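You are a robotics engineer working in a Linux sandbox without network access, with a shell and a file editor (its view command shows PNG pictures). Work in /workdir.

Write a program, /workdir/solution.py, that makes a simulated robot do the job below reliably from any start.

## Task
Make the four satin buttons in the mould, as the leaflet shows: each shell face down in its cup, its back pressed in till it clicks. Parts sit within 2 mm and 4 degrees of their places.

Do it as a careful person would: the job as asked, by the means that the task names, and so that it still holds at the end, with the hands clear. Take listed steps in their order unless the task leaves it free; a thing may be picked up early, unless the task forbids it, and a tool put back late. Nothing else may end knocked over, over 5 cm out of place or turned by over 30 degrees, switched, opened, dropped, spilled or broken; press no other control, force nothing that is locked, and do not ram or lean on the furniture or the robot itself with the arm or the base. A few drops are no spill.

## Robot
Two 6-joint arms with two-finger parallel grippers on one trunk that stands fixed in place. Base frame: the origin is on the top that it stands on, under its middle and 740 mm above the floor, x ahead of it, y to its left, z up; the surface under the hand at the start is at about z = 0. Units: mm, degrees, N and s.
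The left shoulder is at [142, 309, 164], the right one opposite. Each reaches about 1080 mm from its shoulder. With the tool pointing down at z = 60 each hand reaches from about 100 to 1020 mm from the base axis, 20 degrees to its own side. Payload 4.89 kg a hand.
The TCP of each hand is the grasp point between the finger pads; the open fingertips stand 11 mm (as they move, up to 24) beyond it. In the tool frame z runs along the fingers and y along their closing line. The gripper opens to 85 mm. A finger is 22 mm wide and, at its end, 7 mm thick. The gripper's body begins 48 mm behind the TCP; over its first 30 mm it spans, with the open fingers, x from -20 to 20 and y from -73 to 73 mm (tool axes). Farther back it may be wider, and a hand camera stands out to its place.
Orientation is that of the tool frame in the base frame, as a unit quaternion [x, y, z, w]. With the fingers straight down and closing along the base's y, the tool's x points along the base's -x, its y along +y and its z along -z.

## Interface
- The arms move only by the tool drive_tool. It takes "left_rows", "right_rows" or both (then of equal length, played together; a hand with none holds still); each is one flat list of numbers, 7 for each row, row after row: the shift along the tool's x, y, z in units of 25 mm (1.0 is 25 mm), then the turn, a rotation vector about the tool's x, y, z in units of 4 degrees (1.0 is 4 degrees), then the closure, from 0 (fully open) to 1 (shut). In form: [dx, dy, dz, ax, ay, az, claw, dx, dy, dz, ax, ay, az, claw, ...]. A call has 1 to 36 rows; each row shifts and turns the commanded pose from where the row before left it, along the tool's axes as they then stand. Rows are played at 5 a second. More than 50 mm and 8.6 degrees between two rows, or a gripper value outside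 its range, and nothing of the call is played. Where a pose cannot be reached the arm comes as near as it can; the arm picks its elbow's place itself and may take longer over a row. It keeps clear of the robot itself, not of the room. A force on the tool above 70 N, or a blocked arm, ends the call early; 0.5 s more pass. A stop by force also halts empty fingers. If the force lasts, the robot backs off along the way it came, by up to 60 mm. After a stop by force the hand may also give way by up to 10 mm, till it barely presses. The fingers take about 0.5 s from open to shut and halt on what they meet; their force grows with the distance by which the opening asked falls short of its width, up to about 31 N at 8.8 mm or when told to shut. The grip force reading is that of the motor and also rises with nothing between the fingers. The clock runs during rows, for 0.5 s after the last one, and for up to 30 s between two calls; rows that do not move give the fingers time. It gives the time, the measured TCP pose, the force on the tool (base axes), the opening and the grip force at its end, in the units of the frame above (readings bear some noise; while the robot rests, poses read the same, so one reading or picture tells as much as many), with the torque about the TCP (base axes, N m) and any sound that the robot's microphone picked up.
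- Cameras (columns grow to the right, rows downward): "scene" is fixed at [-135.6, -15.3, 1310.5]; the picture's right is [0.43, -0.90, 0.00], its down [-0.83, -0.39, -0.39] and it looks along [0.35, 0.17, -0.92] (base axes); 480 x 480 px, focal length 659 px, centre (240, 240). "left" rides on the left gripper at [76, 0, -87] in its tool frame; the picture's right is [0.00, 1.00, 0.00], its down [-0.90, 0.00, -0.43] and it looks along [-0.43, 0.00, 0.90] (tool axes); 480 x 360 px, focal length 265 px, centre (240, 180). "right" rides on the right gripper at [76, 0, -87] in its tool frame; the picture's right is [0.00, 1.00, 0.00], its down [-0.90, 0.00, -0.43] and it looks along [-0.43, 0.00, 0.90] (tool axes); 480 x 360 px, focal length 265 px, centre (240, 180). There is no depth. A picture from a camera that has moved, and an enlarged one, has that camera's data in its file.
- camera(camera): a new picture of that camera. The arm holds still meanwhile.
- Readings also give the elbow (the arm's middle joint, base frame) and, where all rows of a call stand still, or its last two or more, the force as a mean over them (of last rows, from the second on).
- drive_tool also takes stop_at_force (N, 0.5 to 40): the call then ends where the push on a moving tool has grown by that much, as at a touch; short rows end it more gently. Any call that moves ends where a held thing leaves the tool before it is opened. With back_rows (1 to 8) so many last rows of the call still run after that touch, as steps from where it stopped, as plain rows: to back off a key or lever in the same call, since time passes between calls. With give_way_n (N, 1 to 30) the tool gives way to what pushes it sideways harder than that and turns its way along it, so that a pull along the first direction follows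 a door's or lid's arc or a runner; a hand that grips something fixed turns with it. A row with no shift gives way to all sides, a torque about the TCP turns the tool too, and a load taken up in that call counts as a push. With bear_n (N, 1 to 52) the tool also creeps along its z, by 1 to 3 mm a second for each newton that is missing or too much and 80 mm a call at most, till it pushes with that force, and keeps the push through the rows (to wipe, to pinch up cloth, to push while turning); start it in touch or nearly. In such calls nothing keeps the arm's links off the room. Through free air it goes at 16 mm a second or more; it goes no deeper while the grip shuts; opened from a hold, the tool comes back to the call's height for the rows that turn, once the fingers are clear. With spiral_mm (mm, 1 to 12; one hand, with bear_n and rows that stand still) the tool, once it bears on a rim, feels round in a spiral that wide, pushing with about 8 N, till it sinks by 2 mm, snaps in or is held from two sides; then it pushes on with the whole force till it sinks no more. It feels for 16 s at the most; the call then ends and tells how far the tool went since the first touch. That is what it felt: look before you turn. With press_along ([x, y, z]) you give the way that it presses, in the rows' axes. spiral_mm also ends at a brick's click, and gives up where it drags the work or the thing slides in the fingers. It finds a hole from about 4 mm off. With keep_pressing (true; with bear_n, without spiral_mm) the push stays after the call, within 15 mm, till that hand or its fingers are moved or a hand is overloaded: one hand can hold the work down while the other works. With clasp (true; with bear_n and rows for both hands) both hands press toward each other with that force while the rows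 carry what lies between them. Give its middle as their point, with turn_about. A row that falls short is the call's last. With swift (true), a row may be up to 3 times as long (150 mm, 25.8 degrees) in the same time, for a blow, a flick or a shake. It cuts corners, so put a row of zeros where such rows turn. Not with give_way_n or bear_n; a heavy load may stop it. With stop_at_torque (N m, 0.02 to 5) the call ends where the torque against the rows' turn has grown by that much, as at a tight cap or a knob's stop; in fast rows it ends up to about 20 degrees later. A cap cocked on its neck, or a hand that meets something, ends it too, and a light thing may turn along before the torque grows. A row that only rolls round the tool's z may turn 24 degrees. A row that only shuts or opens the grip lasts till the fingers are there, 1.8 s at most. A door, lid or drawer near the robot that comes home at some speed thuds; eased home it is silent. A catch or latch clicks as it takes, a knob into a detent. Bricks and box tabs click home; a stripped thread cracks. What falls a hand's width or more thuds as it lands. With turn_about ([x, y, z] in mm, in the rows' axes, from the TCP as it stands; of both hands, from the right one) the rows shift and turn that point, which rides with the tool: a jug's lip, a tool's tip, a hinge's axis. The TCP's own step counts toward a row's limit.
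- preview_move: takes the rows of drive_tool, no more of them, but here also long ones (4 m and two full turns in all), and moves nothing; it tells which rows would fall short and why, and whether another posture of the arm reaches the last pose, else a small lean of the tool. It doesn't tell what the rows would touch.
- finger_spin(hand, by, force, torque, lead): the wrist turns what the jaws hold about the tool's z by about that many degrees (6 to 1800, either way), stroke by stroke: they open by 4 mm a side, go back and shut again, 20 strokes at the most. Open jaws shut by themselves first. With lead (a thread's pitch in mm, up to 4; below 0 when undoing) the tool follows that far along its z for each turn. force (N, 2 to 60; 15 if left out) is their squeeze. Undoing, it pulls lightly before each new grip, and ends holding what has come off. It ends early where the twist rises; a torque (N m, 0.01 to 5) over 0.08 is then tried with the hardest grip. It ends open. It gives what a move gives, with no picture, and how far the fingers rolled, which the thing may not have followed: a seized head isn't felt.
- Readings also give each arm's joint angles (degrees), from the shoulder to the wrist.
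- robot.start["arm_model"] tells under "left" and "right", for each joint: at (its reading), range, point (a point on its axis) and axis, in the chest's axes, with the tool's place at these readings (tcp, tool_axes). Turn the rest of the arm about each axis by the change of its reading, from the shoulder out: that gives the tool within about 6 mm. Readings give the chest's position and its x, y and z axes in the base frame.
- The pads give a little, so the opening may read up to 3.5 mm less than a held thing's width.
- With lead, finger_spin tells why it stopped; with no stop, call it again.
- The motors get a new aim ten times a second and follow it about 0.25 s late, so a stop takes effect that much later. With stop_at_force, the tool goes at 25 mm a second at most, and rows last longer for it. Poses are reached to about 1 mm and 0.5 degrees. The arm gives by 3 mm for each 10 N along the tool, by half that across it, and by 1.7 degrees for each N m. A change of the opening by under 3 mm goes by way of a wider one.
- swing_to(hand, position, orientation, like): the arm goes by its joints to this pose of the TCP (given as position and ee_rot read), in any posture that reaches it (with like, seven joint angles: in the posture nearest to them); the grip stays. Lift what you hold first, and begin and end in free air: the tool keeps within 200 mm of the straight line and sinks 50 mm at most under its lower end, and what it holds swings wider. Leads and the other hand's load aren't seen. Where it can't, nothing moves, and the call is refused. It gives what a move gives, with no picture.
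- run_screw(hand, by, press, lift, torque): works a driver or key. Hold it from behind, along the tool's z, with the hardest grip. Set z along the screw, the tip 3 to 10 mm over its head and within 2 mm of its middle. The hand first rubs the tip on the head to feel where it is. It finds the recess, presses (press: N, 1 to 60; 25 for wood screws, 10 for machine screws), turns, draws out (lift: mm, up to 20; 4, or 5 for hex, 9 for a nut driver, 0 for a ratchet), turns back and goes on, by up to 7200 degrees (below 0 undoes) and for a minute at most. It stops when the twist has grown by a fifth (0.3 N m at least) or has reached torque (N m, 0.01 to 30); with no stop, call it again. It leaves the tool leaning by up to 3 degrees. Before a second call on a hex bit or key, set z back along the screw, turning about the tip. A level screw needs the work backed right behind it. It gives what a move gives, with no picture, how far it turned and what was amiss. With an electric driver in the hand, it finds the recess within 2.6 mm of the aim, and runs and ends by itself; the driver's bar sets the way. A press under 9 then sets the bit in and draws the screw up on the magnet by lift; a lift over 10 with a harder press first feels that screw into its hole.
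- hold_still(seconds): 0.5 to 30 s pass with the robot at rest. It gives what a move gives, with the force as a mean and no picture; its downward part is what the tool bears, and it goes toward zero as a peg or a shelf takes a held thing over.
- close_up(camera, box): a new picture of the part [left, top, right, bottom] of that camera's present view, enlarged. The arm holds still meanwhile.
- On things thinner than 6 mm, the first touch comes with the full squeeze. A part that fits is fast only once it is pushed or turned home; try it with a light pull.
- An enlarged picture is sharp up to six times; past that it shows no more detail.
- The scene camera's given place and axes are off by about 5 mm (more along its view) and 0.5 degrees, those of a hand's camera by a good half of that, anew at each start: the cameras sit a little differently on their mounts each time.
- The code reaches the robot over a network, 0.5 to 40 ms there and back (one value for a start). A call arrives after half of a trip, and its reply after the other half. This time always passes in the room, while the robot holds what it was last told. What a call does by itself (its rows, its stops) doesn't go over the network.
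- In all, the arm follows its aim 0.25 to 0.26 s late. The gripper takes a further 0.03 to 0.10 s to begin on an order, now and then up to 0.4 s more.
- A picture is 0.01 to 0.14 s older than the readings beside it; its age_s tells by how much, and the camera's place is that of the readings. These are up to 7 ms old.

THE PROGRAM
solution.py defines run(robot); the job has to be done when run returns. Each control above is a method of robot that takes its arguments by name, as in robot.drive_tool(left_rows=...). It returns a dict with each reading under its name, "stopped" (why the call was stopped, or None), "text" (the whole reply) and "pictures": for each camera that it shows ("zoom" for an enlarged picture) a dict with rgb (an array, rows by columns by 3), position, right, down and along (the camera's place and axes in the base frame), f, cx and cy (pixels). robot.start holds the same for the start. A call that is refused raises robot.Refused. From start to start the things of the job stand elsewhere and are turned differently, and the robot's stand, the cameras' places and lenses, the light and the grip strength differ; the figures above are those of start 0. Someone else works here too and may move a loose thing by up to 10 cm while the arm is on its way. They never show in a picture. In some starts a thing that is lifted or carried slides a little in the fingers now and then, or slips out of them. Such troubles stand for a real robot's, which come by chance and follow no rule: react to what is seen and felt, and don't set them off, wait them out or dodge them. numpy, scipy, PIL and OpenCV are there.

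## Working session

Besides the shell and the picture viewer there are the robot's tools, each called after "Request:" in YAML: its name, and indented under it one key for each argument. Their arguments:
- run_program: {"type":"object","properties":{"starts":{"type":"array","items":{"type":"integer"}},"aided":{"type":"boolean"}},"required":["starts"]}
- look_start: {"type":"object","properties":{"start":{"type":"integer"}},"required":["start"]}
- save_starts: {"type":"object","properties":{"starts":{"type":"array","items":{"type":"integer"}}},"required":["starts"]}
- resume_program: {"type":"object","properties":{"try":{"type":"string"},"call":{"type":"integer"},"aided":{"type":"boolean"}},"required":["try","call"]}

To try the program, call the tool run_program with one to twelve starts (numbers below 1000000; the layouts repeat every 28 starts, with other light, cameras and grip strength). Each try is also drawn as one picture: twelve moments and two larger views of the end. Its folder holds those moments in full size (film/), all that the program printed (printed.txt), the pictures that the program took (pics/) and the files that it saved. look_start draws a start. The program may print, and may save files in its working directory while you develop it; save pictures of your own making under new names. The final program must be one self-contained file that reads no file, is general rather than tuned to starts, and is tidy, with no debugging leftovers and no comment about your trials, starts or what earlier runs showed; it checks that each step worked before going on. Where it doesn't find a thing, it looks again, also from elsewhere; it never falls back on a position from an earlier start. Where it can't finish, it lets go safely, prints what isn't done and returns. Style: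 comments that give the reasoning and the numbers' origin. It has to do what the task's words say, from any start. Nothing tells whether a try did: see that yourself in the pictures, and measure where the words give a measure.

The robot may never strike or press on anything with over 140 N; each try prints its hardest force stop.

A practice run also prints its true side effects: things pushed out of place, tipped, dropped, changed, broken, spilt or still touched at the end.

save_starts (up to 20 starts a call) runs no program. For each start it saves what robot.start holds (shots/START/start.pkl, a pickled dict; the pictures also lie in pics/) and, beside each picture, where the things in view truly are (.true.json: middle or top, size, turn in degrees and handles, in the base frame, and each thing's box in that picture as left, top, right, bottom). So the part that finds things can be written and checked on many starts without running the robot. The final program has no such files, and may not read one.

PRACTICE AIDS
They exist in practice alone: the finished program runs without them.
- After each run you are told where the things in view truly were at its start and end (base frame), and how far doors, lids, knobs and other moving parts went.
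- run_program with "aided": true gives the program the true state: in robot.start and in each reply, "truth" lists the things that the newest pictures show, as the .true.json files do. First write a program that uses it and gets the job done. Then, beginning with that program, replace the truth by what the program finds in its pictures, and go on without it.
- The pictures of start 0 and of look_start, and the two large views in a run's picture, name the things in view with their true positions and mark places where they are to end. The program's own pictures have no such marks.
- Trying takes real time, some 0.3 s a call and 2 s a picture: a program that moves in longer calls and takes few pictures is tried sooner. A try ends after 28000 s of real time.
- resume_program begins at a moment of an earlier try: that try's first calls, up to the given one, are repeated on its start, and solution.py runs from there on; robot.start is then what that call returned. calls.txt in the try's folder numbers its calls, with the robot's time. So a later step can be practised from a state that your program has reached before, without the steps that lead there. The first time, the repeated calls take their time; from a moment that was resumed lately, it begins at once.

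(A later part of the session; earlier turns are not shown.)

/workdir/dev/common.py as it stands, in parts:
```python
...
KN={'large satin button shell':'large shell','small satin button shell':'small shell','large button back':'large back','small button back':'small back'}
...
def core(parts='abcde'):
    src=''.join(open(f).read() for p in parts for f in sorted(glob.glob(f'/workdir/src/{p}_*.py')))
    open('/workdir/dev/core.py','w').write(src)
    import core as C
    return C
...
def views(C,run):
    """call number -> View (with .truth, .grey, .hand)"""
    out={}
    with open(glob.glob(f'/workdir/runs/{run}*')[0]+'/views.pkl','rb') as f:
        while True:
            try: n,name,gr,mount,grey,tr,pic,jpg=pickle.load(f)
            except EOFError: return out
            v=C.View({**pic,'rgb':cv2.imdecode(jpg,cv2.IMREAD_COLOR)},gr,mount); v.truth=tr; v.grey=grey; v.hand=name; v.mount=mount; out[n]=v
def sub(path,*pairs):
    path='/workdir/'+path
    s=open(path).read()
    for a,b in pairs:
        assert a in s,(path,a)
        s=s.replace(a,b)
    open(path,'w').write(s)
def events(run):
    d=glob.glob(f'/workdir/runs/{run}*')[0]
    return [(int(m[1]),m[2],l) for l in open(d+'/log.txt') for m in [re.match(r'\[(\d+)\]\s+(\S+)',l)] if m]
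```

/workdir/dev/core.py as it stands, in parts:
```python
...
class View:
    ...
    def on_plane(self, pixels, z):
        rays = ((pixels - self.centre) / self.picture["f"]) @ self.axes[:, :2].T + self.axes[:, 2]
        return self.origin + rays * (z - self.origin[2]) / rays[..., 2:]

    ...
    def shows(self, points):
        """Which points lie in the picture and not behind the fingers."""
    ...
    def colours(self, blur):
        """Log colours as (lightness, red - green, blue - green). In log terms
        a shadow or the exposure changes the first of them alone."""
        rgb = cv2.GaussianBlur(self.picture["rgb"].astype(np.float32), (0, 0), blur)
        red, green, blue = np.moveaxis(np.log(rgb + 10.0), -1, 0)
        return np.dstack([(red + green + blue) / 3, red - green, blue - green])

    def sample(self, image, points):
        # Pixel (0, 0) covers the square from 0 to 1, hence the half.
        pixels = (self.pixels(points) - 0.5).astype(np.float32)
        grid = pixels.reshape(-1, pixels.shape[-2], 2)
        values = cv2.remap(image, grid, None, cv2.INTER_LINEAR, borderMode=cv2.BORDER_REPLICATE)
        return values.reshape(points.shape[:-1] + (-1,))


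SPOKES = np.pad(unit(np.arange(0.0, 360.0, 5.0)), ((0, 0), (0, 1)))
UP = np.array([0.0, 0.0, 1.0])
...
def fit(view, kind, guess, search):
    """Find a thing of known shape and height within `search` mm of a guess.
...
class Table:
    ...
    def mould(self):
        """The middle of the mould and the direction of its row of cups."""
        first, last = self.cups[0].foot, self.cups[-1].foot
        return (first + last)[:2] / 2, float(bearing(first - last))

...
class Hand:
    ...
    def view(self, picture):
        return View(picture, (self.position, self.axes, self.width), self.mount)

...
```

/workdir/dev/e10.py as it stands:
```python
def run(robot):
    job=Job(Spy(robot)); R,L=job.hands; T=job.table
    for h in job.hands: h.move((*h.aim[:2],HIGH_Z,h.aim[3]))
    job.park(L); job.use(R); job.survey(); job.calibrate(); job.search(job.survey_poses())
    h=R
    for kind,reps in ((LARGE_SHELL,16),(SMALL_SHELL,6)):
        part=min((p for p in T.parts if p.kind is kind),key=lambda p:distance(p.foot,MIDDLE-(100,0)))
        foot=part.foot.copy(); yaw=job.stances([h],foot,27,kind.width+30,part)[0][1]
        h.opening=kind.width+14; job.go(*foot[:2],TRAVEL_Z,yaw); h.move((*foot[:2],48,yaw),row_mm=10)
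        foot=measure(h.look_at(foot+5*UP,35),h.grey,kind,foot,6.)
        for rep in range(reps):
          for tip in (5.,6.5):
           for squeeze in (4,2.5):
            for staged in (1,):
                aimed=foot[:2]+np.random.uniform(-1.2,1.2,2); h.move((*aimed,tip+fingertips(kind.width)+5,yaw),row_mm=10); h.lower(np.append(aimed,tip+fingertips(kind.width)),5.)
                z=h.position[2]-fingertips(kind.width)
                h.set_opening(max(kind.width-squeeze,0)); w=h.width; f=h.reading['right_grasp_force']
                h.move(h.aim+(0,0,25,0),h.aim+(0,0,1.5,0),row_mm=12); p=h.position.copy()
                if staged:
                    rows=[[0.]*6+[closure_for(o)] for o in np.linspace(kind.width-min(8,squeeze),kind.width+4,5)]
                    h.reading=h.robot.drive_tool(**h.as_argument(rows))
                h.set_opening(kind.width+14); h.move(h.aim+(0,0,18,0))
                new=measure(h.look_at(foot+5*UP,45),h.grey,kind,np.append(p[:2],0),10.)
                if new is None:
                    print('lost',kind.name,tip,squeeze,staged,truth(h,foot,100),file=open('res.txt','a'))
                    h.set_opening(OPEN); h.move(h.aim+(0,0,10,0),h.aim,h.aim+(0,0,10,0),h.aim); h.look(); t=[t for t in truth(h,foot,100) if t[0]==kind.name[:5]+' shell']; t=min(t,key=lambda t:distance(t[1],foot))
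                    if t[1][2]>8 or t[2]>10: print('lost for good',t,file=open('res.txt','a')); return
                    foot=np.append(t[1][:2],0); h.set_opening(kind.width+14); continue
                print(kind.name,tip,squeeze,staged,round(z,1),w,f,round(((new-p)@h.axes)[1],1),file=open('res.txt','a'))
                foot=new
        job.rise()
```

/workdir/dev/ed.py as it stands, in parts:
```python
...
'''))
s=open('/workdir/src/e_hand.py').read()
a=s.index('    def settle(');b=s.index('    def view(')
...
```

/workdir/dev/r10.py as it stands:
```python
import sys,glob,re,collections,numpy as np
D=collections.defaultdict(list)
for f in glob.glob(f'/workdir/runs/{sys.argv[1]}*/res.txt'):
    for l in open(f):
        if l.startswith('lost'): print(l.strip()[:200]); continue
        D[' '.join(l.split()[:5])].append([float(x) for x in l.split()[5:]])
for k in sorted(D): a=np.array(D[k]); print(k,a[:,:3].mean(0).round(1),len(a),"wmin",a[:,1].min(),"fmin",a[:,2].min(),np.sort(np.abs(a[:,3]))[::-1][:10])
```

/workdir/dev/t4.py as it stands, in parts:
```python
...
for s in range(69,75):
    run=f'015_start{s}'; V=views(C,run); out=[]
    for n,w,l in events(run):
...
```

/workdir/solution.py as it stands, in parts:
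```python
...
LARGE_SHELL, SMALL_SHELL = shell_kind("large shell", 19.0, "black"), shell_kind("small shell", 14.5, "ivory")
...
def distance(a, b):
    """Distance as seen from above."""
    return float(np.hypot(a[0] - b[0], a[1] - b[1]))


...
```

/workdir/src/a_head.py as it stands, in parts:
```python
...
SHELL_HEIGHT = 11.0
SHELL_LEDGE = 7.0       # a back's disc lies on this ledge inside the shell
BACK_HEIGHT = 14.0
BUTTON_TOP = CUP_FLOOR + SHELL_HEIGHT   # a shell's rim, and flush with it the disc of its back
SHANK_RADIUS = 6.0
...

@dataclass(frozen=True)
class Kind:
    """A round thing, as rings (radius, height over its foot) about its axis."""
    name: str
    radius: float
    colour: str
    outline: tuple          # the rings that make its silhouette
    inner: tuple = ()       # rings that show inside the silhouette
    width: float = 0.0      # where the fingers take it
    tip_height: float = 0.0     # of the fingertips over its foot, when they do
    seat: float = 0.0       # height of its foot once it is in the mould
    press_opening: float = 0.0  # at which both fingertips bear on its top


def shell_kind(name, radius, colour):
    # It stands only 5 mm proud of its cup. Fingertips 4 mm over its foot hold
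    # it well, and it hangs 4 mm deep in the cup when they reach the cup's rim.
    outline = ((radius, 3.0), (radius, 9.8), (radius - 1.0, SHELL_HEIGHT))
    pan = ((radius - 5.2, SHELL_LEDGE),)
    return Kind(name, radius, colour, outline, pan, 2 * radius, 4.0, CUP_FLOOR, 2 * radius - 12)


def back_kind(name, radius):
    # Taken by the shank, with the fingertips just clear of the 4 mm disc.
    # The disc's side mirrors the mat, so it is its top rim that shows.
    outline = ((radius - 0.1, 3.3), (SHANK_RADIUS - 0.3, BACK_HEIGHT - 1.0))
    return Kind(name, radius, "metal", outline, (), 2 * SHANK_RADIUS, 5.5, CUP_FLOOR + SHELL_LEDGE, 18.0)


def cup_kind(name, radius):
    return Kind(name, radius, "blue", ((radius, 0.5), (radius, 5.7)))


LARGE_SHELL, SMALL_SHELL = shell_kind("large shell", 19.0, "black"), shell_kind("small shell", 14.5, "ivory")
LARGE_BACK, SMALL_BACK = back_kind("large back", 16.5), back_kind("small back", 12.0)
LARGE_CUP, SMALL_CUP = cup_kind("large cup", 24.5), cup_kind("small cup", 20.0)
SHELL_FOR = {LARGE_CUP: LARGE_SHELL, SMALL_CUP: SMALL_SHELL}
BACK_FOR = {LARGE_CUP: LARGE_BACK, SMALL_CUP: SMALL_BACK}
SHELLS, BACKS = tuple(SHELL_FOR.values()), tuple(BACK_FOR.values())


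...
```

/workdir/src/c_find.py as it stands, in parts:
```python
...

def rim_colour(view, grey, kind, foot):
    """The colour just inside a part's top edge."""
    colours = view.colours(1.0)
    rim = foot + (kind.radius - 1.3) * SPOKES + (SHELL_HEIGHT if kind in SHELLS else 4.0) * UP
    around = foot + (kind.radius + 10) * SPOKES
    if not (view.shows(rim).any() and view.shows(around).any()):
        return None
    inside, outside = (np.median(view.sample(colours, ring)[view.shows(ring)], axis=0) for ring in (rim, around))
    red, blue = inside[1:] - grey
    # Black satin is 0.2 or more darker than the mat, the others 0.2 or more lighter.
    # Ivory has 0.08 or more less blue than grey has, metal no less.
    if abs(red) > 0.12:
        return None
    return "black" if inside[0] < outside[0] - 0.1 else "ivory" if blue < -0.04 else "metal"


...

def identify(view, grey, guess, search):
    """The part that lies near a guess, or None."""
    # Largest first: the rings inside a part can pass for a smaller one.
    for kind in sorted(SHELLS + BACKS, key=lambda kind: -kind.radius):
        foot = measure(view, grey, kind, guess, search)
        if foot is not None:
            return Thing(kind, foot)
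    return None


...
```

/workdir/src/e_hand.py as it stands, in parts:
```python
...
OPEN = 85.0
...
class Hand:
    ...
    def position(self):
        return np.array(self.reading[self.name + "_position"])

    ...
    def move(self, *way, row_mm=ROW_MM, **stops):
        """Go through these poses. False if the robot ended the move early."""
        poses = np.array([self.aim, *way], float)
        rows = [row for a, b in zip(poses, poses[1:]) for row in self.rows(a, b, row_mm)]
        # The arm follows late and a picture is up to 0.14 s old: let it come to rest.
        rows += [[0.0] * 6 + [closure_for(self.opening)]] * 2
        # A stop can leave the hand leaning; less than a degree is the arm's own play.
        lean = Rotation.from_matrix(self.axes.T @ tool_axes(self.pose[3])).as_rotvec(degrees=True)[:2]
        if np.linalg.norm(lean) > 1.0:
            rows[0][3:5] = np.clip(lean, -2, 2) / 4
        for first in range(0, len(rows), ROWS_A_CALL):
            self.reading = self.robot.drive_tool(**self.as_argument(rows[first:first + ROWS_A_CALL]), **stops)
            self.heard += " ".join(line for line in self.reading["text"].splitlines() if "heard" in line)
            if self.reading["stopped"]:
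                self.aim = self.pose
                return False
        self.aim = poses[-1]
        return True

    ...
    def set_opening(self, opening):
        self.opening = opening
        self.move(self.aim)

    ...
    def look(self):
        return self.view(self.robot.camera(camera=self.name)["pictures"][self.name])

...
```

Request:
run_program:
  starts: [75,76,79]
  aided: true

```text
start 75: the program ran to its end; ended at 915 s after 707 calls; force stops 1, the hardest at 70 N; side effects: none; picture: runs/023_start75/film.png
truly, at the start (base frame, mm): large satin button shell middle [182.0, 79.0, 6.0], turned -91.0 degrees; large satin button shell middle [205.0, 175.0, 6.0], turned -105.0 degrees; small satin button shell middle [308.0, 335.0, 6.0], turned 61.0 degrees; small satin button shell middle [385.0, 64.0, 6.0], turned 76.0 degrees; large button back middle [253.0, -55.0, 7.0], turned 35.0 degrees; large button back middle [379.0, 147.0, 7.0], turned -93.0 degrees; small button back middle [145.0, 1.0, 7.0], turned 149.0 degrees; small button back middle [266.0, 11.0, 7.0], turned -27.0 degrees; leaflet middle [565.0, 119.0, 133.0], turned -103.0 degrees; black ostrich plume middle [448.0, 722.0, 6.0], turned -178.0 degrees; black ostrich plume middle [526.0, 722.0, 6.0], turned 179.0 degrees; gold cuff button middle [595.0, 685.0, 6.0], turned 90.0 degrees; white ostrich plume middle [378.0, 722.0, 6.0], turned 177.0 degrees; flap template middle [300.0, -145.0, 11.0], turned -178.0 degrees; cloth weight middle [480.0, -265.0, 15.0], turned 90.0 degrees; collar template middle [315.0, -250.0, 11.0], turned 2.0 degrees
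truly, at the end (base frame, mm): large satin button shell middle [186.0, 65.0, 6.0], turned -102.0 degrees; large satin button shell middle [205.0, 175.0, 6.0], turned -105.0 degrees; small satin button shell middle [308.0, 335.0, 6.0], turned 61.0 degrees; small satin button shell middle [386.0, 69.0, 6.0], turned 73.0 degrees; large button back middle [253.0, -55.0, 7.0], turned 35.0 degrees; large button back middle [379.0, 147.0, 7.0], turned -93.0 degrees; small button back middle [145.0, 1.0, 7.0], turned 149.0 degrees; small button back middle [266.0, 11.0, 7.0], turned -27.0 degrees; leaflet middle [565.0, 119.0, 133.0], turned -103.0 degrees; flap template middle [300.0, -145.0, 11.0], turned -178.0 degrees

start 76: the program ran to its end; ended at 825 s after 646 calls; force stops 0; side effects: bt shell3 is still touched; picture: runs/023_start76/film.png
truly, at the start (base frame, mm): large satin button shell middle [403.0, 230.0, 6.0], turned 147.0 degrees; large satin button shell middle [231.0, 54.0, 6.0], turned -105.0 degrees; small satin button shell middle [198.0, 175.0, 6.0], turned -72.0 degrees; small satin button shell middle [131.0, 137.0, 6.0], turned -121.0 degrees; large button back middle [322.0, -91.0, 7.0], turned -64.0 degrees; large button back middle [207.0, -46.0, 7.0], turned 93.0 degrees; small button back middle [155.0, 48.0, 7.0], turned -132.0 degrees; small button back middle [411.0, 133.0, 7.0], turned -56.0 degrees; leaflet middle [546.0, 143.0, 133.0], turned -91.0 degrees; gold cuff button middle [595.0, 585.0, 6.0], turned 90.0 degrees; black ostrich plume middle [526.0, 622.0, 6.0], turned 179.0 degrees
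truly, at the end (base frame, mm): large satin button shell middle [403.0, 230.0, 6.0], turned 147.0 degrees; large satin button shell middle [253.0, 13.0, 6.0], turned -110.0 degrees; small satin button shell middle [198.0, 175.0, 6.0], turned -72.0 degrees; small satin button shell middle [118.0, 158.0, 38.0], turned -110.0 degrees; small button back middle [155.0, 48.0, 7.0], turned -132.0 degrees; small button back middle [411.0, 133.0, 7.0], turned -56.0 degrees; leaflet middle [546.0, 143.0, 133.0], turned -91.0 degrees; flap template middle [300.0, -245.0, 11.0], turned -178.0 degrees

start 79: the program ran to its end; ended at 204 s after 167 calls; force stops 0; side effects: bt shell1 is still touched; picture: runs/023_start79/film.png
truly, at the start (base frame, mm): large satin button shell middle [287.0, 333.0, 6.0], turned 147.0 degrees; large satin button shell middle [216.0, 146.0, 6.0], turned 178.0 degrees; small satin button shell middle [280.0, 241.0, 6.0], turned 23.0 degrees; small satin button shell middle [113.0, 187.0, 6.0], turned -170.0 degrees; large button back middle [368.0, -71.0, 7.0], turned -48.0 degrees; large button back middle [275.0, 397.0, 7.0], turned 102.0 degrees; small button back middle [170.0, 17.0, 7.0], turned 147.0 degrees; small button back middle [58.0, 151.0, 7.0], turned 151.0 degrees; leaflet middle [528.0, 76.0, 133.0], turned -94.0 degrees; black ostrich plume middle [526.0, 622.0, 6.0], turned 179.0 degrees; gold cuff button middle [595.0, 585.0, 6.0], turned 90.0 degrees; black ostrich plume middle [448.0, 622.0, 6.0], turned -178.0 degrees; white ostrich plume middle [378.0, 622.0, 6.0], turned 177.0 degrees; leaflet middle [691.0, 880.0, 149.0], turned -90.0 degrees; flap template middle [300.0, -245.0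, 11.0], turned -178.0 degrees
truly, at the end (base frame, mm): large satin button shell middle [182.0, 141.0, 38.0], turned 170.0 degrees; small satin button shell middle [280.0, 241.0, 6.0], turned 23.0 degrees; small satin button shell middle [113.0, 187.0, 6.0], turned -170.0 degrees; large button back middle [275.0, 397.0, 7.0], turned 102.0 degrees; small button back middle [58.0, 151.0, 7.0], turned 151.0 degrees; leaflet middle [528.0, 76.0, 133.0], turned -94.0 degrees
```

```bash
cd /workdir; sed -i 's/np.sort(np.abs(a\[:,3\]))\[::-1\])/len(a),"wmin",a[:,1].min(),"fmin",a[:,2].min(),np.sort(np.abs(a[:,3]))[::-1][:10])/' dev/r10.py; python3 dev/r10.py 023
```

```text
lost small shell 5.0 2.5 1 [('small shell', [198.0, 175.0, 6.0], 0), ('small shell', [128.0, 138.0, 28.0], 3), ('smalln back', [155.0, 48.0, 7.0], 0)]
lost for good ('small shell', [118.0, 158.0, 38.0], 2)
lost large shell 6.5 4 1 [('large shell', [199.0, 141.0, 28.0], 3)]
lost for good ('large shell', [182.0, 141.0, 38.0], 4)
large shell 5.0 2.5 1 [ 3.5 37.6  5.9] 36 wmin 36.6 fmin 2.9 [3.  2.1 1.9 1.5 1.  1.  1.  1.  0.9 0.8]
large shell 5.0 4 1 [ 3.1 37.6 12.4] 36 wmin 36.8 fmin 6.7 [7.9 1.8 1.3 1.  0.7 0.6 0.5 0.5 0.5 0.5]
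large shell 6.5 2.5 1 [ 4.6 37.4  5. ] 35 wmin 36.6 fmin 2.7 [1.4 1.2 1.1 1.  0.9 0.6 0.6 0.6 0.6 0.5]
large shell 6.5 4 1 [ 4.7 37.4 11. ] 35 wmin 36.6 fmin 5.0 [2.  1.8 1.5 1.2 1.1 0.9 0.8 0.7 0.5 0.5]
small shell 5.0 2.5 1 [ 4.9 28.8  7.7] 9 wmin 28.4 fmin 3.9 [7.3 0.8 0.6 0.5 0.4 0.3 0.2 0.  0. ]
small shell 5.0 4 1 [ 4.8 28.7 12.5] 10 wmin 27.8 fmin 6.2 [1.4 0.4 0.3 0.3 0.2 0.2 0.1 0.  0.  0. ]
small shell 6.5 2.5 1 [ 6.2 28.1  5.1] 9 wmin 27.8 fmin 2.6 [0.7 0.7 0.4 0.3 0.3 0.3 0.2 0.2 0.1]
small shell 6.5 4 1 [ 6.2 28.4 10.3] 9 wmin 27.9 fmin 6.6 [1.  0.7 0.6 0.3 0.3 0.2 0.1 0.1 0. ]
```

```bash
cd /workdir; for s in 75 76; do awk '$1!="lost"{printf "%s%s/%s ",substr($1,1,1),$6,$9}' runs/023_start$s/res.txt; echo; done; grep -n -B3 -A1 "passed its limit" runs/023_start75/moves.txt | cut -c1-200; tail -14 runs/023_start79/moves.txt | cut -c1-110
```

```text
l5.5/0.2 l5.2/-1.5 l6.3/-0.1 l7.1/1.1 l5.4/0.3 l5.0/1.0 l7.1/-0.5 l6.7/-1.4 l4.7/-0.3 l5.5/-0.8 l7.1/0.0 l7.0/-0.6 l4.5/-0.5 l5.6/-0.9 l6.6/-0.0 l7.0/0.2 l5.2/0.2 l4.9/0.2 l5.7/0.8 l6.5/0.6 l5.1/1.8 l4.8/-0.1 l7.1/2.0 l6.0/0.5 l4.6/0.1 l3.3/2.1 l6.0/0.7 l5.8/0.4 l3.2/0.5 l3.6/-0.5 l4.3/-1.5 l4.3/0.0 l3.0/-0.2 l2.0/-0.2 l4.1/-0.4 l3.6/-1.2 l2.2/0.0 l1.7/0.8 l3.3/-0.5 l3.1/-0.0 l0.7/-0.6 l0.8/-0.0 l1.7/0.1 l0.7/0.4 l0.3/0.1 l0.1/-0.0 l0.7/0.1 l0.2/-0.2 l-1.7/-0.1 l-1.7/-0.1 l0.3/-0.3 l-0.6/-0.2 l-2.0/0.0 l-2.1/0.3 l-1.3/-0.0 l-0.8/-0.1 l-2.2/0.1 l-2.2/-0.2 l-1.8/-0.3 l-2.0/0.3 l-2.4/-0.2 l5.0/-0.7 l6.3/-0.3 l6.4/0.5 s5.2/-0.0 s4.6/0.3 s6.6/-0.6 s5.9/0.2 s4.4/-0.2 s5.4/0.0 s6.0/0.1 s7.1/-0.3 s4.7/0.3 s5.3/-0.8 s6.3/0.0 s6.1/0.4 s4.6/0.1 s4.6/-7.3 s6.3/-0.1 s7.0/0.2 s5.3/0.0 s5.3/0.5 s5.6/-0.7 s5.6/-0.1 s5.0/-0.2 s3.8/-0.0 s4.9/-1.0 s5.4/0.7 
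l4.6/-0.2 l4.7/-0.0 l6.7/-0.2 l6.5/-1.0 l4.7/-0.4 l5.0/-0.2 l7.0/-0.4 l7.1/-0.0 l4.5/0.1 l5.2/-0.1 l6.2/-0.3 l6.0/-0.6 l5.0/-0.5 l4.6/-1.0 l5.9/-1.8 l6.1/-0.9 l5.4/-7.9 l4.9/0.5 l6.3/-1.1 l6.5/-0.3 l4.8/-0.5 l5.3/-0.2 l6.8/-0.9 l6.8/-0.6 l4.4/-0.4 l5.6/-0.0 l5.9/0.1 l6.8/-0.5 l5.1/-1.0 l4.2/0.1 l5.8/-0.2 l6.7/-0.2 l4.9/0.3 l5.5/-0.2 l6.4/-0.5 l6.5/-0.5 l4.9/-0.1 l4.1/-0.4 l5.5/-0.3 l5.9/0.5 l3.6/-0.3 l4.3/-0.3 l4.0/0.0 l4.1/-0.3 l3.2/-1.3 l1.6/-0.6 l3.3/-0.1 l3.0/-0.3 l2.2/0.3 l1.1/1.0 l3.1/-0.3 l2.3/-0.4 l0.5/0.7 l1.1/-0.3 l2.0/-0.4 l0.9/-0.5 l-0.8/-0.5 l-0.9/-0.2 l0.0/-0.5 l0.9/-0.3 l-1.4/-0.1 l12.1/3.0 l6.8/-1.2 l6.0/0.5 s4.7/-1.4 s5.4/-0.6 s6.3/-0.3 s6.1/-0.7 s4.3/-0.0 s5.0/0.2 s7.1/-0.3 s6.3/-0.3 s5.1/-0.3 s5.0/-0.4 s6.8/-0.2 s6.6/-0.3 s5.0/-0.4 
483-483 close_up 0 None None None None None ['2.09 times; it has an f, cx and cy of its own']
484-484 drive_tool 5 [185.4, 64.1, 20.4] [0.2, -0.3, 5.4] 52.0 0.6 625.6 []
485-485 drive_tool 3 [184.6, 63.8, 22.8] [-1.1, -4.0, 14.7] 37.5 7.3 626.9 []
486:486 drive_tool 7 [184.8, 63.8, 22.9] [0.2, -0.8, -0.2] 37.5 7.4 628.6 ['stops so far: 1, the hardest at 70 N', 'stopped in row 7 (right hand): the force on the tool passed its limit at 70 N (the r
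487-487 drive_tool 5 [184.8, 63.9, 22.7] [-0.7, -0.1, -0.6] 41.9 0.0 630.7 ['stops so far: 1, the hardest at 70 N']
154 drive_tool 3 [207.0, 138.4, 28.8] [-0.5, -0.5, 0.3] 52.1 0.1 188.8 []
155 drive_tool 3 [206.3, 138.2, 47.7] [0.6, -0.3, -0.2] 52.1 0.0 190.0 []
156 close_up 0 None None None None None ['2.29 times; it has an f, cx and cy of its own']
157 drive_tool 4 [205.2, 137.1, 32.1] [-0.6, -0.8, 0.1] 52.1 0.1 191.4 []
158 drive_tool 3 [205.9, 137.9, 29.2] [-0.5, 1.7, -0.4] 52.1 0.1 192.6 []
159 drive_tool 3 [206.7, 137.4, 29.0] [0.1, -0.5, -0.2] 37.3 9.2 193.9 []
160 drive_tool 7 [205.8, 139.5, 30.7] [-0.6, -0.3, -0.6] 37.3 9.5 195.9 []
161 drive_tool 5 [205.8, 139.5, 30.6] [1.2, -0.3, -0.1] 41.5 0.1 197.8 []
162 drive_tool 3 [205.8, 139.5, 30.5] [-0.1, 0.3, 0.7] 51.7 0.1 199.2 []
163 drive_tool 3 [206.8, 138.4, 48.6] [0.4, 0.4, 0.4] 51.7 0.0 200.3 []
164 close_up 0 None None None None None ['2.30 times; it has an f, cx and cy of its own']
165 drive_tool 3 [206.7, 138.4, 48.6] [0.4, -1.1, 0.3] 85.1 0.0 201.7 []
166 drive_tool 6 [206.2, 138.8, 48.6] [0.1, 0.5, -0.2] 85.1 0.1 203.5 []
167 camera 0 None None None None None ['taken']
```

```bash
cd /workdir; cat > dev/e11.py <<'E'


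def run(robot):
    def go(rows,**k):
        r=robot.drive_tool(right_rows=[float(v) for row in rows for v in row],**k)
        print(r['right_position'],r['right_grip_width'],r['right_grasp_force'],r['right_wrist_force'],(r['stopped'] or '')[:50]); LAST['p']=r['right_position']; return r
    def see():
        r=robot.camera(camera='right'); t=min((t for t in r['truth'] if 'satin' in t['name']),key=lambda t:distance(t['centre'],LAST['p'])); print('   ',t['centre'],t['tilt']); return t['centre'][2]>15
    c=closure_for
    LAST['p']=robot.start['right_position']
    if not see(): return
    go([[0]*6+[c(o)] for o in (70,60,52,52)]); see()
    print('S1'); go([[0,0,.1,0,0,0,c(52)]]*16,stop_at_force=20); see()
    go([[0,0,-.4,0,0,0,c(52)]]*3)
    if not see(): return
    print('S2'); go([[0,0,.1,0,0,0,c(52)]]*16,stop_at_force=20); go([[0,0,0,0,0,2,c(52)]]*4+[[0,0,0,0,0,-2,c(52)]]*4); go([[0,0,-.4,0,0,0,c(52)]]*3)
    if not see(): return
    print('S3'); go([[0,0,.1,0,0,0,c(52)]]*16,stop_at_force=4); go([[0,0,-.1,0,0,0,c(52)]]); go([[0]*6+[1]]); go([[0]*6+[0]]); go([[0,0,-.4,0,0,0,c(52)]]*3)
    if not see(): return
LAST={}
E
cat src/[a-f]_*.py dev/e11.py > solution.py
```

```text
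(no output)
```

Request:
resume_program:
  try: "020_start76"
  call: 391
  aided: true

```text
start 76: the program ran to its end; ended at 496 s after 17 calls; force stops 0; side effects: none; picture: runs/024_start76/film.png
truly, at the start (base frame, mm): large satin button shell middle [403.0, 230.0, 6.0], turned 147.0 degrees; large satin button shell middle [231.0, 54.0, 6.0], turned -105.0 degrees; small satin button shell middle [198.0, 175.0, 6.0], turned -72.0 degrees; small satin button shell middle [131.0, 137.0, 6.0], turned -121.0 degrees; large button back middle [322.0, -91.0, 7.0], turned -64.0 degrees; large button back middle [207.0, -46.0, 7.0], turned 93.0 degrees; small button back middle [155.0, 48.0, 7.0], turned -132.0 degrees; small button back middle [411.0, 133.0, 7.0], turned -56.0 degrees; leaflet middle [546.0, 143.0, 133.0], turned -91.0 degrees; gold cuff button middle [595.0, 585.0, 6.0], turned 90.0 degrees; black ostrich plume middle [526.0, 622.0, 6.0], turned 179.0 degrees
truly, at the end (base frame, mm): large satin button shell middle [403.0, 230.0, 6.0], turned 147.0 degrees; large satin button shell middle [228.0, 57.0, 6.0], turned -110.0 degrees; small satin button shell middle [198.0, 175.0, 6.0], turned -72.0 degrees; small satin button shell middle [131.0, 137.0, 6.0], turned -121.0 degrees; large button back middle [207.0, -46.0, 7.0], turned 93.0 degrees; small button back middle [155.0, 48.0, 7.0], turned -132.0 degrees; small button back middle [411.0, 133.0, 7.0], turned -56.0 degrees; flap template middle [300.0, -245.0, 11.0], turned -178.0 degrees; leaflet middle [546.0, 143.0, 133.0], turned -91.0 degrees; collar template middle [315.0, -350.0, 11.0], turned 2.0 degrees
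    [219.0, 74.0, 36.0] 2
[227.8, 51.3, 46.7] 51.2 0.1 [-0.2, 0.0, 0.5] 
    [226.0, 59.0, 27.0] 2
S1
[227.7, 54.8, 23.5] 52.0 1.8 [-0.8, 1.1, 5.3] stopped in row 15 (right hand): the force on the t
    [227.0, 61.0, 6.0] 3
[227.4, 54.2, 53.1] 51.2 0.1 [-0.2, 1.2, 0.2] 
    [226.0, 62.0, 33.0] 2
S2
[225.9, 57.6, 23.2] 51.9 1.8 [-0.6, -0.2, 6.7] stopped in row 16 (right hand): the force on the t
[226.8, 57.5, 23.1] 51.9 1.6 [2.1, 1.5, 4.1] 
[225.2, 55.2, 52.2] 51.3 0.1 [0.6, 0.3, 0.0] 
    [223.0, 63.0, 32.0] 4
S3
[226.6, 56.8, 23.9] 51.3 0.1 [-0.7, 0.1, -0.1] stopped in row 13 (right hand): the force on the t
[226.1, 56.6, 26.3] 51.3 0.1 [0.2, -0.3, 0.0] 
[226.1, 56.7, 26.3] 37.7 42.7 [0.5, 0.6, 0.1] 
[226.0, 56.7, 26.3] 85.4 0.1 [0.9, -0.1, -0.2] 
[225.8, 54.9, 57.5] 51.0 0.0 [-0.1, -0.8, 0.8] 
    [228.0, 57.0, 6.0] 0
```

Request:
resume_program:
  try: "023_start79"
  call: 167
  aided: true

```text
start 79: the program ran to its end; ended at 210 s after 7 calls; force stops 0; side effects: none; picture: runs/025_start79/film.png
truly, at the start (base frame, mm): large satin button shell middle [287.0, 333.0, 6.0], turned 147.0 degrees; large satin button shell middle [216.0, 146.0, 6.0], turned 178.0 degrees; small satin button shell middle [280.0, 241.0, 6.0], turned 23.0 degrees; small satin button shell middle [113.0, 187.0, 6.0], turned -170.0 degrees; large button back middle [368.0, -71.0, 7.0], turned -48.0 degrees; large button back middle [275.0, 397.0, 7.0], turned 102.0 degrees; small button back middle [170.0, 17.0, 7.0], turned 147.0 degrees; small button back middle [58.0, 151.0, 7.0], turned 151.0 degrees; leaflet middle [528.0, 76.0, 133.0], turned -94.0 degrees; black ostrich plume middle [526.0, 622.0, 6.0], turned 179.0 degrees; gold cuff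 button middle [595.0, 585.0, 6.0], turned 90.0 degrees; black ostrich plume middle [448.0, 622.0, 6.0], turned -178.0 degrees; white ostrich plume middle [378.0, 622.0, 6.0], turned 177.0 degrees; leaflet middle [691.0, 880.0, 149.0], turned -90.0 degrees; flap template middle [300.0, -245.0, 11.0], turned -178.0 degrees
truly, at the end (base frame, mm): large satin button shell middle [185.0, 140.0, 6.0], turned 169.0 degrees; small satin button shell middle [113.0, 187.0, 6.0], turned -170.0 degrees; large button back middle [275.0, 397.0, 7.0], turned 102.0 degrees; small button back middle [58.0, 151.0, 7.0], turned 151.0 degrees; leaflet middle [528.0, 76.0, 133.0], turned -94.0 degrees
    [182.0, 141.0, 38.0] 4
[206.1, 138.6, 48.7] 51.8 0.0 [-0.6, 0.6, -1.2] 
    [185.0, 141.0, 6.0] 0
S1
[205.9, 139.5, 27.2] 51.8 0.3 [-0.7, 1.3, 3.2] stopped in row 14 (right hand): the force on the t
    [185.0, 140.0, 5.0] 0
[205.4, 139.0, 55.1] 51.8 0.0 [-0.5, -0.4, 0.1] 
    [185.0, 140.0, 6.0] 0
```

Request:
resume_program:
  try: "023_start76"
  call: 646
  aided: true

```text
start 76: the program ran to its end; ended at 831 s after 7 calls; force stops 0; side effects: none; picture: runs/026_start76/film.png
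truly, at the start (base frame, mm): large satin button shell middle [403.0, 230.0, 6.0], turned 147.0 degrees; large satin button shell middle [231.0, 54.0, 6.0], turned -105.0 degrees; small satin button shell middle [198.0, 175.0, 6.0], turned -72.0 degrees; small satin button shell middle [131.0, 137.0, 6.0], turned -121.0 degrees; large button back middle [322.0, -91.0, 7.0], turned -64.0 degrees; large button back middle [207.0, -46.0, 7.0], turned 93.0 degrees; small button back middle [155.0, 48.0, 7.0], turned -132.0 degrees; small button back middle [411.0, 133.0, 7.0], turned -56.0 degrees; leaflet middle [546.0, 143.0, 133.0], turned -91.0 degrees; gold cuff button middle [595.0, 585.0, 6.0], turned 90.0 degrees; black ostrich plume middle [526.0, 622.0, 6.0], turned 179.0 degrees
truly, at the end (base frame, mm): large satin button shell middle [403.0, 230.0, 6.0], turned 147.0 degrees; large satin button shell middle [253.0, 13.0, 6.0], turned -110.0 degrees; small satin button shell middle [198.0, 175.0, 6.0], turned -72.0 degrees; small satin button shell middle [119.0, 153.0, 6.0], turned -118.0 degrees; small button back middle [155.0, 48.0, 7.0], turned -132.0 degrees; small button back middle [411.0, 133.0, 7.0], turned -56.0 degrees; leaflet middle [546.0, 143.0, 133.0], turned -91.0 degrees; flap template middle [300.0, -245.0, 11.0], turned -178.0 degrees
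    [118.0, 158.0, 38.0] 2
[130.4, 131.6, 48.1] 51.4 0.1 [0.0, -0.3, -0.1] 
    [120.0, 153.0, 6.0] 0
S1
[132.2, 136.2, 29.6] 51.4 0.9 [2.9, 1.6, 4.3] stopped in row 13 (right hand): the force on the t
    [119.0, 155.0, 7.0] 11
[130.5, 134.1, 58.1] 51.1 0.1 [-0.5, -0.4, 0.1] 
    [119.0, 153.0, 6.0] 0
```

```bash
cd /workdir; cd dev; python3 - <<'E'
from common import *
sub('src/e_hand.py',("""        self.aim = poses[-1]
""","""        # Rounding adds up over many calls, so the tracked pose is drawn toward the measured one.
        self.aim = poses[-1].copy()
        self.aim += (self.pose - self.aim) / 4
"""))
sub('dev/e10.py',("((LARGE_SHELL,16),(SMALL_SHELL,6))","((LARGE_SHELL,20),(SMALL_SHELL,10))"),("for tip in (5.,6.5)","for tip in (2.2,4.5)"),("for squeeze in (4,2.5)","for squeeze in (4,)"),("for staged in (1,)","for staged in (0,1)"),
("h.move(h.aim+(0,0,25,0),h.aim+(0,0,1.5,0),row_mm=12); p=h.position.copy()","h.move(h.aim+(0,0,25,0),np.append(home,(h.aim[2]+7-tip,yaw)) if distance(home,h.aim)<30 else h.aim+(0,0,7-tip,0),row_mm=12); p=h.position.copy()"),
("        for rep in range(reps):","        home=foot[:2].copy()\n        for rep in range(reps):"),
("h.set_opening(OPEN); h.move(h.aim+(0,0,10,0),h.aim,h.aim+(0,0,10,0),h.aim); h.look();","h.move(h.aim-(0,0,15,0),row_mm=10); h.set_opening(0); h.set_opening(OPEN); h.move(h.aim+(0,0,25,0)); h.look();"),
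("h.set_opening(kind.width+14); h.move(h.aim+(0,0,18,0))","h.set_opening(kind.width+14); h.move(h.aim+(0,0,15,0))"))
E
cd ..; cat src/[a-f]_*.py dev/debug.py dev/e10.py > solution.py
```

```text
(no output)
```

Request:
run_program:
  starts: [75,76,79,82]
  aided: true

```text
start 75: the program ran to its end; ended at 1192 s after 967 calls; force stops 0; side effects: none; picture: runs/027_start75/film.png
truly, at the start (base frame, mm): large satin button shell middle [182.0, 79.0, 6.0], turned -91.0 degrees; large satin button shell middle [205.0, 175.0, 6.0], turned -105.0 degrees; small satin button shell middle [308.0, 335.0, 6.0], turned 61.0 degrees; small satin button shell middle [385.0, 64.0, 6.0], turned 76.0 degrees; large button back middle [253.0, -55.0, 7.0], turned 35.0 degrees; large button back middle [379.0, 147.0, 7.0], turned -93.0 degrees; small button back middle [145.0, 1.0, 7.0], turned 149.0 degrees; small button back middle [266.0, 11.0, 7.0], turned -27.0 degrees; leaflet middle [565.0, 119.0, 133.0], turned -103.0 degrees; black ostrich plume middle [448.0, 722.0, 6.0], turned -178.0 degrees; black ostrich plume middle [526.0, 722.0, 6.0], turned 179.0 degrees; gold cuff button middle [595.0, 685.0, 6.0], turned 90.0 degrees; white ostrich plume middle [378.0, 722.0, 6.0], turned 177.0 degrees; flap template middle [300.0, -145.0, 11.0], turned -178.0 degrees; cloth weight middle [480.0, -265.0, 15.0], turned 90.0 degrees; collar template middle [315.0, -250.0, 11.0], turned 2.0 degrees
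truly, at the end (base frame, mm): large satin button shell middle [183.0, 78.0, 6.0], turned -98.0 degrees; large satin button shell middle [205.0, 175.0, 6.0], turned -105.0 degrees; small satin button shell middle [308.0, 335.0, 6.0], turned 61.0 degrees; small satin button shell middle [384.0, 64.0, 6.0], turned 71.0 degrees; large button back middle [253.0, -55.0, 7.0], turned 35.0 degrees; large button back middle [379.0, 147.0, 7.0], turned -93.0 degrees; small button back middle [145.0, 1.0, 7.0], turned 149.0 degrees; small button back middle [266.0, 11.0, 7.0], turned -27.0 degrees; leaflet middle [565.0, 119.0, 133.0], turned -103.0 degrees; flap template middle [300.0, -145.0, 11.0], turned -178.0 degrees

start 76: the program ran to its end; ended at 451 s after 374 calls; force stops 0; side effects: bt shell1 is still touched; picture: runs/027_start76/film.png
truly, at the start (base frame, mm): large satin button shell middle [403.0, 230.0, 6.0], turned 147.0 degrees; large satin button shell middle [231.0, 54.0, 6.0], turned -105.0 degrees; small satin button shell middle [198.0, 175.0, 6.0], turned -72.0 degrees; small satin button shell middle [131.0, 137.0, 6.0], turned -121.0 degrees; large button back middle [322.0, -91.0, 7.0], turned -64.0 degrees; large button back middle [207.0, -46.0, 7.0], turned 93.0 degrees; small button back middle [155.0, 48.0, 7.0], turned -132.0 degrees; small button back middle [411.0, 133.0, 7.0], turned -56.0 degrees; leaflet middle [546.0, 143.0, 133.0], turned -91.0 degrees; gold cuff button middle [595.0, 585.0, 6.0], turned 90.0 degrees; black ostrich plume middle [526.0, 622.0, 6.0], turned 179.0 degrees
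truly, at the end (base frame, mm): large satin button shell middle [403.0, 230.0, 6.0], turned 147.0 degrees; large satin button shell middle [221.0, 77.0, 45.0], turned -110.0 degrees; small satin button shell middle [198.0, 175.0, 6.0], turned -72.0 degrees; small satin button shell middle [131.0, 137.0, 6.0], turned -121.0 degrees; large button back middle [207.0, -46.0, 7.0], turned 93.0 degrees; small button back middle [155.0, 48.0, 7.0], turned -132.0 degrees; small button back middle [411.0, 133.0, 7.0], turned -56.0 degrees; flap template middle [300.0, -245.0, 11.0], turned -178.0 degrees; leaflet middle [546.0, 143.0, 133.0], turned -91.0 degrees; collar template middle [315.0, -350.0, 11.0], turned 2.0 degrees

start 79: the program crashed; ended at 819 s after 665 calls; force stops 0; side effects: none; picture: runs/027_start79/film.png
truly, at the start (base frame, mm): large satin button shell middle [287.0, 333.0, 6.0], turned 147.0 degrees; large satin button shell middle [216.0, 146.0, 6.0], turned 178.0 degrees; small satin button shell middle [280.0, 241.0, 6.0], turned 23.0 degrees; small satin button shell middle [113.0, 187.0, 6.0], turned -170.0 degrees; large button back middle [368.0, -71.0, 7.0], turned -48.0 degrees; large button back middle [275.0, 397.0, 7.0], turned 102.0 degrees; small button back middle [170.0, 17.0, 7.0], turned 147.0 degrees; small button back middle [58.0, 151.0, 7.0], turned 151.0 degrees; leaflet middle [528.0, 76.0, 133.0], turned -94.0 degrees; black ostrich plume middle [526.0, 622.0, 6.0], turned 179.0 degrees; gold cuff button middle [595.0, 585.0, 6.0], turned 90.0 degrees; black ostrich plume middle [448.0, 622.0, 6.0], turned -178.0 degrees; white ostrich plume middle [378.0, 622.0, 6.0], turned 177.0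 degrees; leaflet middle [691.0, 880.0, 149.0], turned -90.0 degrees; flap template middle [300.0, -245.0, 11.0], turned -178.0 degrees
truly, at the end (base frame, mm): large satin button shell middle [287.0, 333.0, 6.0], turned 147.0 degrees; large satin button shell middle [214.0, 145.0, 6.0], turned 171.0 degrees; small satin button shell middle [280.0, 241.0, 6.0], turned 23.0 degrees; small satin button shell middle [101.0, 125.0, 6.0], turned -172.0 degrees; large button back middle [275.0, 397.0, 7.0], turned 102.0 degrees; small button back middle [58.0, 151.0, 7.0], turned 151.0 degrees; leaflet middle [528.0, 76.0, 133.0], turned -94.0 degrees
Traceback (most recent call last):
  File "solution.py", line 999, in run
    home=foot[:2].copy()
         ~~~~^^^^
TypeError: 'NoneType' object is not subscriptable

start 82: the program ran to its end; ended at 1228 s after 997 calls; force stops 0; side effects: none; picture: runs/027_start82/film.png
truly, at the start (base frame, mm): large satin button shell middle [90.0, 68.0, 6.0], turned -137.0 degrees; large satin button shell middle [155.0, 257.0, 6.0], turned 67.0 degrees; small satin button shell middle [393.0, -91.0, 6.0], turned -162.0 degrees; small satin button shell middle [179.0, -11.0, 6.0], turned -91.0 degrees; large button back middle [217.0, -147.0, 7.0], turned 46.0 degrees; large button back middle [172.0, 105.0, 7.0], turned -30.0 degrees; small button back middle [130.0, -15.0, 7.0], turned -78.0 degrees; small button back middle [133.0, -113.0, 7.0], turned 66.0 degrees; leaflet middle [476.0, 188.0, 133.0], turned -86.0 degrees; cloth weight middle [480.0, -365.0, 15.0], turned 90.0 degrees; flap template middle [300.0, -245.0, 11.0], turned -178.0 degrees; cloth weight middle [480.0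, -440.0, 15.0], turned 90.0 degrees; collar template middle [315.0, -350.0, 11.0], turned 2.0 degrees; cloth weight middle [480.0, -515.0, 15.0], turned 90.0 degrees; gold cuff button middle [595.0, 585.0, 6.0], turned 90.0 degrees; cloth weight middle [480.0, -590.0, 15.0], turned 90.0 degrees
truly, at the end (base frame, mm): large satin button shell middle [91.0, 71.0, 6.0], turned -153.0 degrees; large satin button shell middle [155.0, 257.0, 6.0], turned 67.0 degrees; small satin button shell middle [393.0, -91.0, 6.0], turned -162.0 degrees; small satin button shell middle [178.0, -13.0, 6.0], turned -99.0 degrees; large button back middle [217.0, -147.0, 7.0], turned 46.0 degrees; large button back middle [172.0, 105.0, 7.0], turned -30.0 degrees; small button back middle [130.0, -15.0, 7.0], turned -78.0 degrees; small button back middle [133.0, -113.0, 7.0], turned 66.0 degrees; flap template middle [300.0, -245.0, 11.0], turned -178.0 degrees; leaflet middle [476.0, 188.0, 133.0], turned -86.0 degrees; collar template middle [315.0, -350.0, 11.0], turned 2.0 degrees
```

```bash
cd /workdir; python3 dev/r10.py 027
```

```text
lost large shell 4.5 4 0 [('large shell', [228.0, 60.0, 26.0], 3), ('smalln back', [155.0, 48.0, 7.0], 0)]
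lost for good ('large shell', [221.0, 77.0, 45.0], 2)
large shell 2.2 4 0 [ 2.1 37.8 10.6] 71 wmin 37.2 fmin 6.9 [2.6 2.5 2.2 2.1 2.1 2.1 2.  1.4 1.3 1.2]
large shell 2.2 4 1 [ 2.2 37.8 10.6] 71 wmin 37.2 fmin 6.7 [2.7 1.8 1.6 0.8 0.7 0.7 0.6 0.6 0.6 0.6]
large shell 4.5 4 0 [ 4.5 37.8 10.8] 70 wmin 37.1 fmin 7.1 [7.9 6.7 3.8 2.3 2.2 2.  2.  1.9 1.7 1.7]
large shell 4.5 4 1 [ 4.6 37.7 10.6] 70 wmin 36.7 fmin 6.9 [3.6 2.3 2.1 1.7 1.5 1.5 1.4 1.3 1.3 1.3]
small shell 2.2 4 0 [ 2.2 28.8  9.2] 20 wmin 28.3 fmin 7.4 [3.5 3.4 0.5 0.5 0.4 0.3 0.3 0.3 0.2 0.2]
small shell 2.2 4 1 [ 2.  28.8  9. ] 20 wmin 28.3 fmin 6.9 [1.4 1.  0.7 0.3 0.3 0.3 0.3 0.2 0.2 0.2]
small shell 4.5 4 0 [ 4.5 28.8  8.7] 20 wmin 28.3 fmin 7.1 [8.1 8.  7.9 6.2 5.5 3.6 2.5 2.2 1.1 0.8]
small shell 4.5 4 1 [ 4.5 28.9  9.2] 20 wmin 28.6 fmin 7.2 [1.3 1.3 1.2 1.2 1.  0.6 0.5 0.3 0.2 0.1]
```

```bash
cd /workdir; cd dev; python3 - <<'E'
from common import *
s=open('/workdir/src/c_find.py').read()
a=s.index('def rim_colour(');b=s.index('def identify(')
s=s[:a]+'''def coloured_like(kind, view, grey):
    """An image that is 1 where the picture has this kind's colour."""
    lightness, red, blue = np.moveaxis(view.colours(1.0) - np.append(0.0, grey), -1, 0)
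    # Black satin is darker than the mat, the wood and the cups; the other parts are lighter.
    # Ivory has 0.08 or more less blue than grey has, metal no less.
    neutral = (np.abs(red) < 0.09) & (blue > -0.3) & (blue < 0.15)
    dark = lightness < np.median(lightness[~neutral] if (~neutral).any() else lightness) - 0.1
    match = {"black": dark, "ivory": ~dark & (blue < -0.04), "metal": ~dark & (blue >= -0.04)}[kind.colour]
    return (neutral & match).astype(np.float32)


def measure(view, grey, kind, guess, search):
    """The foot of a part of this kind that lies level near a guess, or None.
    A part in plain view bears out 0.6 or more of its edge points."""
    foot, share = fit(view, kind, guess, search)
    rim = foot + (kind.radius - 1.3) * SPOKES + kind.top * UP
    coloured = view.sample(coloured_like(kind, view, grey), rim)[view.shows(rim)]
    return foot if share > 0.5 and coloured.sum() > 0.5 * len(coloured) else None


'''+s[b:]
open('/workdir/src/c_find.py','w').write(s)
s=open('/workdir/src/a_head.py').read()
a=s.index('@dataclass(frozen=True)');b=s.index('LARGE_SHELL, SMALL_SHELL')
s=s[:a]+'''@dataclass(frozen=True)
class Kind:
    """A round thing. Rings are (radius, height over its foot) about its axis."""
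    name: str
    radius: float
    colour: str
    outline: tuple              # the rings that make its silhouette
    inner: tuple = ()           # rings that show inside the silhouette
    top: float = 0.0            # height of its rim or disc over its foot
    width: float = 0.0          # where the fingers take it
    tip_height: float = 0.0     # of the fingertips over its foot, when they do
    grip: float = 0.0           # the opening that is asked for then
    press_opening: float = 0.0  # at which both fingertips bear on its top
    press_force: float = 0.0

    @property
    def seat(self):
        """The height of its foot once it is in the mould."""
        return BUTTON_TOP - self.top


def shell_kind(name, radius, colour):
    # Satin clings to a pad's edge that digs into it. So the pads cover the whole
    # side, and squeeze with a third of their force. The shell then hangs 2 mm
    # deep in its cup when the fingertips reach the cup's rim.
    return Kind(name, radius, colour, outline=((radius, 3.0), (radius, 9.8), (radius - 1.0, SHELL_HEIGHT)),
                inner=((radius - 5.2, 7.0),), top=SHELL_HEIGHT, width=2 * radius, tip_height=2.3,
                grip=2 * radius - 4, press_opening=2 * radius - 12, press_force=10.0)


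def back_kind(name, radius):
    # Taken by the shank, with the fingertips just clear of the disc, and as firmly
    # as can be: it is pressed in from there, with about twice the force of its click.
    # The disc's side mirrors the mat, so it is its top edge that shows.
    return Kind(name, radius, "metal", outline=((radius - 0.1, 3.3), (SHANK_RADIUS - 0.3, BACK_HEIGHT - 1.0)),
                top=4.0, width=2 * SHANK_RADIUS, tip_height=5.5,
                grip=0.0, press_opening=2 * SHANK_RADIUS + 6, press_force=25.0)


def cup_kind(name, radius):
    return Kind(name, radius, "blue", outline=((radius, 0.5), (radius, 5.7)))


'''+s[b:]
s=s.replace("SHELL_LEDGE = 7.0       # a back's disc lies on this ledge inside the shell\n","")
open('/workdir/src/a_head.py','w').write(s)
E
cat > t6.py <<'E'
from common import *
C=core()
K={k.name:k for k in C.SHELLS+C.BACKS}
rows={}
for run in [f'015_start{s}' for s in range(69,75)]+[f'017_start{s}' for s in range(75,83)]:
    V=views(C,run)
    for n,ev,l in events(run):
        if ev=='pick': kind=K[' '.join(l.split()[2:4])]
        if ev in('spot','seen','placed') and n in V:
            v=V[n]; c=v.on_plane(v.size/2.,8. if ev!='placed' else 29.)
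            ts=[t for t in v.truth if t['name'] in KN and (ev!='placed' or KN[t['name']]==kind.name)]
            t=min(ts,key=lambda t:C.distance(t['centre'],c),default=None)
            if t is None or C.distance(t['centre'],c)>12: continue
            k0=K[KN[t['name']]]; out=[]
            for k in K.values():
                p=np.append(t['centre'][:2],k.seat if ev=='placed' else 0.)
                foot,share=C.fit(v,k,p,4.)
                rim=foot+(k.radius-1.3)*C.SPOKES+k.top*C.UP
                col=v.sample(C.coloured_like(k,v,v.grey),rim)[v.shows(rim)]
                out.append((share,col.mean() if len(col) else 0))
            rows.setdefault((k0.name,ev),[]).append(out)
for key in sorted(rows):
    a=np.array(rows[key]); i=list(K).index(key[0]); ok=(a>0.5).all(2)
    print(key,len(a),'own share',np.sort(a[:,i,0])[:3].round(2),'colour',np.sort(a[:,i,1])[:3].round(2),'passes',ok.sum(0),'max colour',a[:,:,1].max(0).round(2))
E
time python3 t6.py
```

```text
('large back', 'placed') 28 own share [0.72 0.78 0.8 ] colour [1. 1. 1.] passes [ 0  0 28  0] max colour [1. 0. 1. 1.]
('large back', 'seen') 56 own share [0.71 0.82 0.83] colour [0.96 0.97 1.  ] passes [ 0  0 56  0] max colour [0.27 0.   1.   1.  ]
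('large back', 'spot') 28 own share [0.81 0.86 0.93] colour [1. 1. 1.] passes [ 0  0 28  0] max colour [0.07 0.   1.   1.  ]
('large shell', 'placed') 28 own share [0.54 0.63 0.63] colour [0.75 0.78 0.8 ] passes [28  0  0 28] max colour [1.   0.   0.33 1.  ]
('large shell', 'seen') 56 own share [0.65 0.69 0.69] colour [0.72 0.74 0.75] passes [56  0  0 54] max colour [1.   0.   0.54 1.  ]
('large shell', 'spot') 29 own share [0.71 0.73 0.76] colour [0.56 0.58 0.61] passes [29  0  0 13] max colour [1.   0.   0.36 1.  ]
('small back', 'placed') 28 own share [0.68 0.82 0.83] colour [0.83 0.86 0.87] passes [ 0  5  0 28] max colour [0.   0.98 0.37 1.  ]
('small back', 'seen') 56 own share [0.71 0.73 0.74] colour [0.82 0.88 0.89] passes [ 0  0  0 56] max colour [0.   0.   0.38 1.  ]
('small back', 'spot') 28 own share [0.83 0.85 0.86] colour [1. 1. 1.] passes [ 0  0  0 28] max colour [0.08 0.   0.34 1.  ]
('small shell', 'placed') 28 own share [0.58 0.6  0.61] colour [0.85 0.88 0.93] passes [ 0 28  0  0] max colour [0.   1.   0.19 0.49]
('small shell', 'seen') 58 own share [0.83 0.83 0.85] colour [0.92 0.93 0.94] passes [ 0 58  0  0] max colour [0.27 1.   0.02 0.37]
('small shell', 'spot') 30 own share [0.76 0.78 0.83] colour [0.93 0.94 0.95] passes [ 0 30  0  0] max colour [0.28 1.   0.03 0.3 ]
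real	0m21.160s
user	0m20.512s
sys	0m0.538s
```

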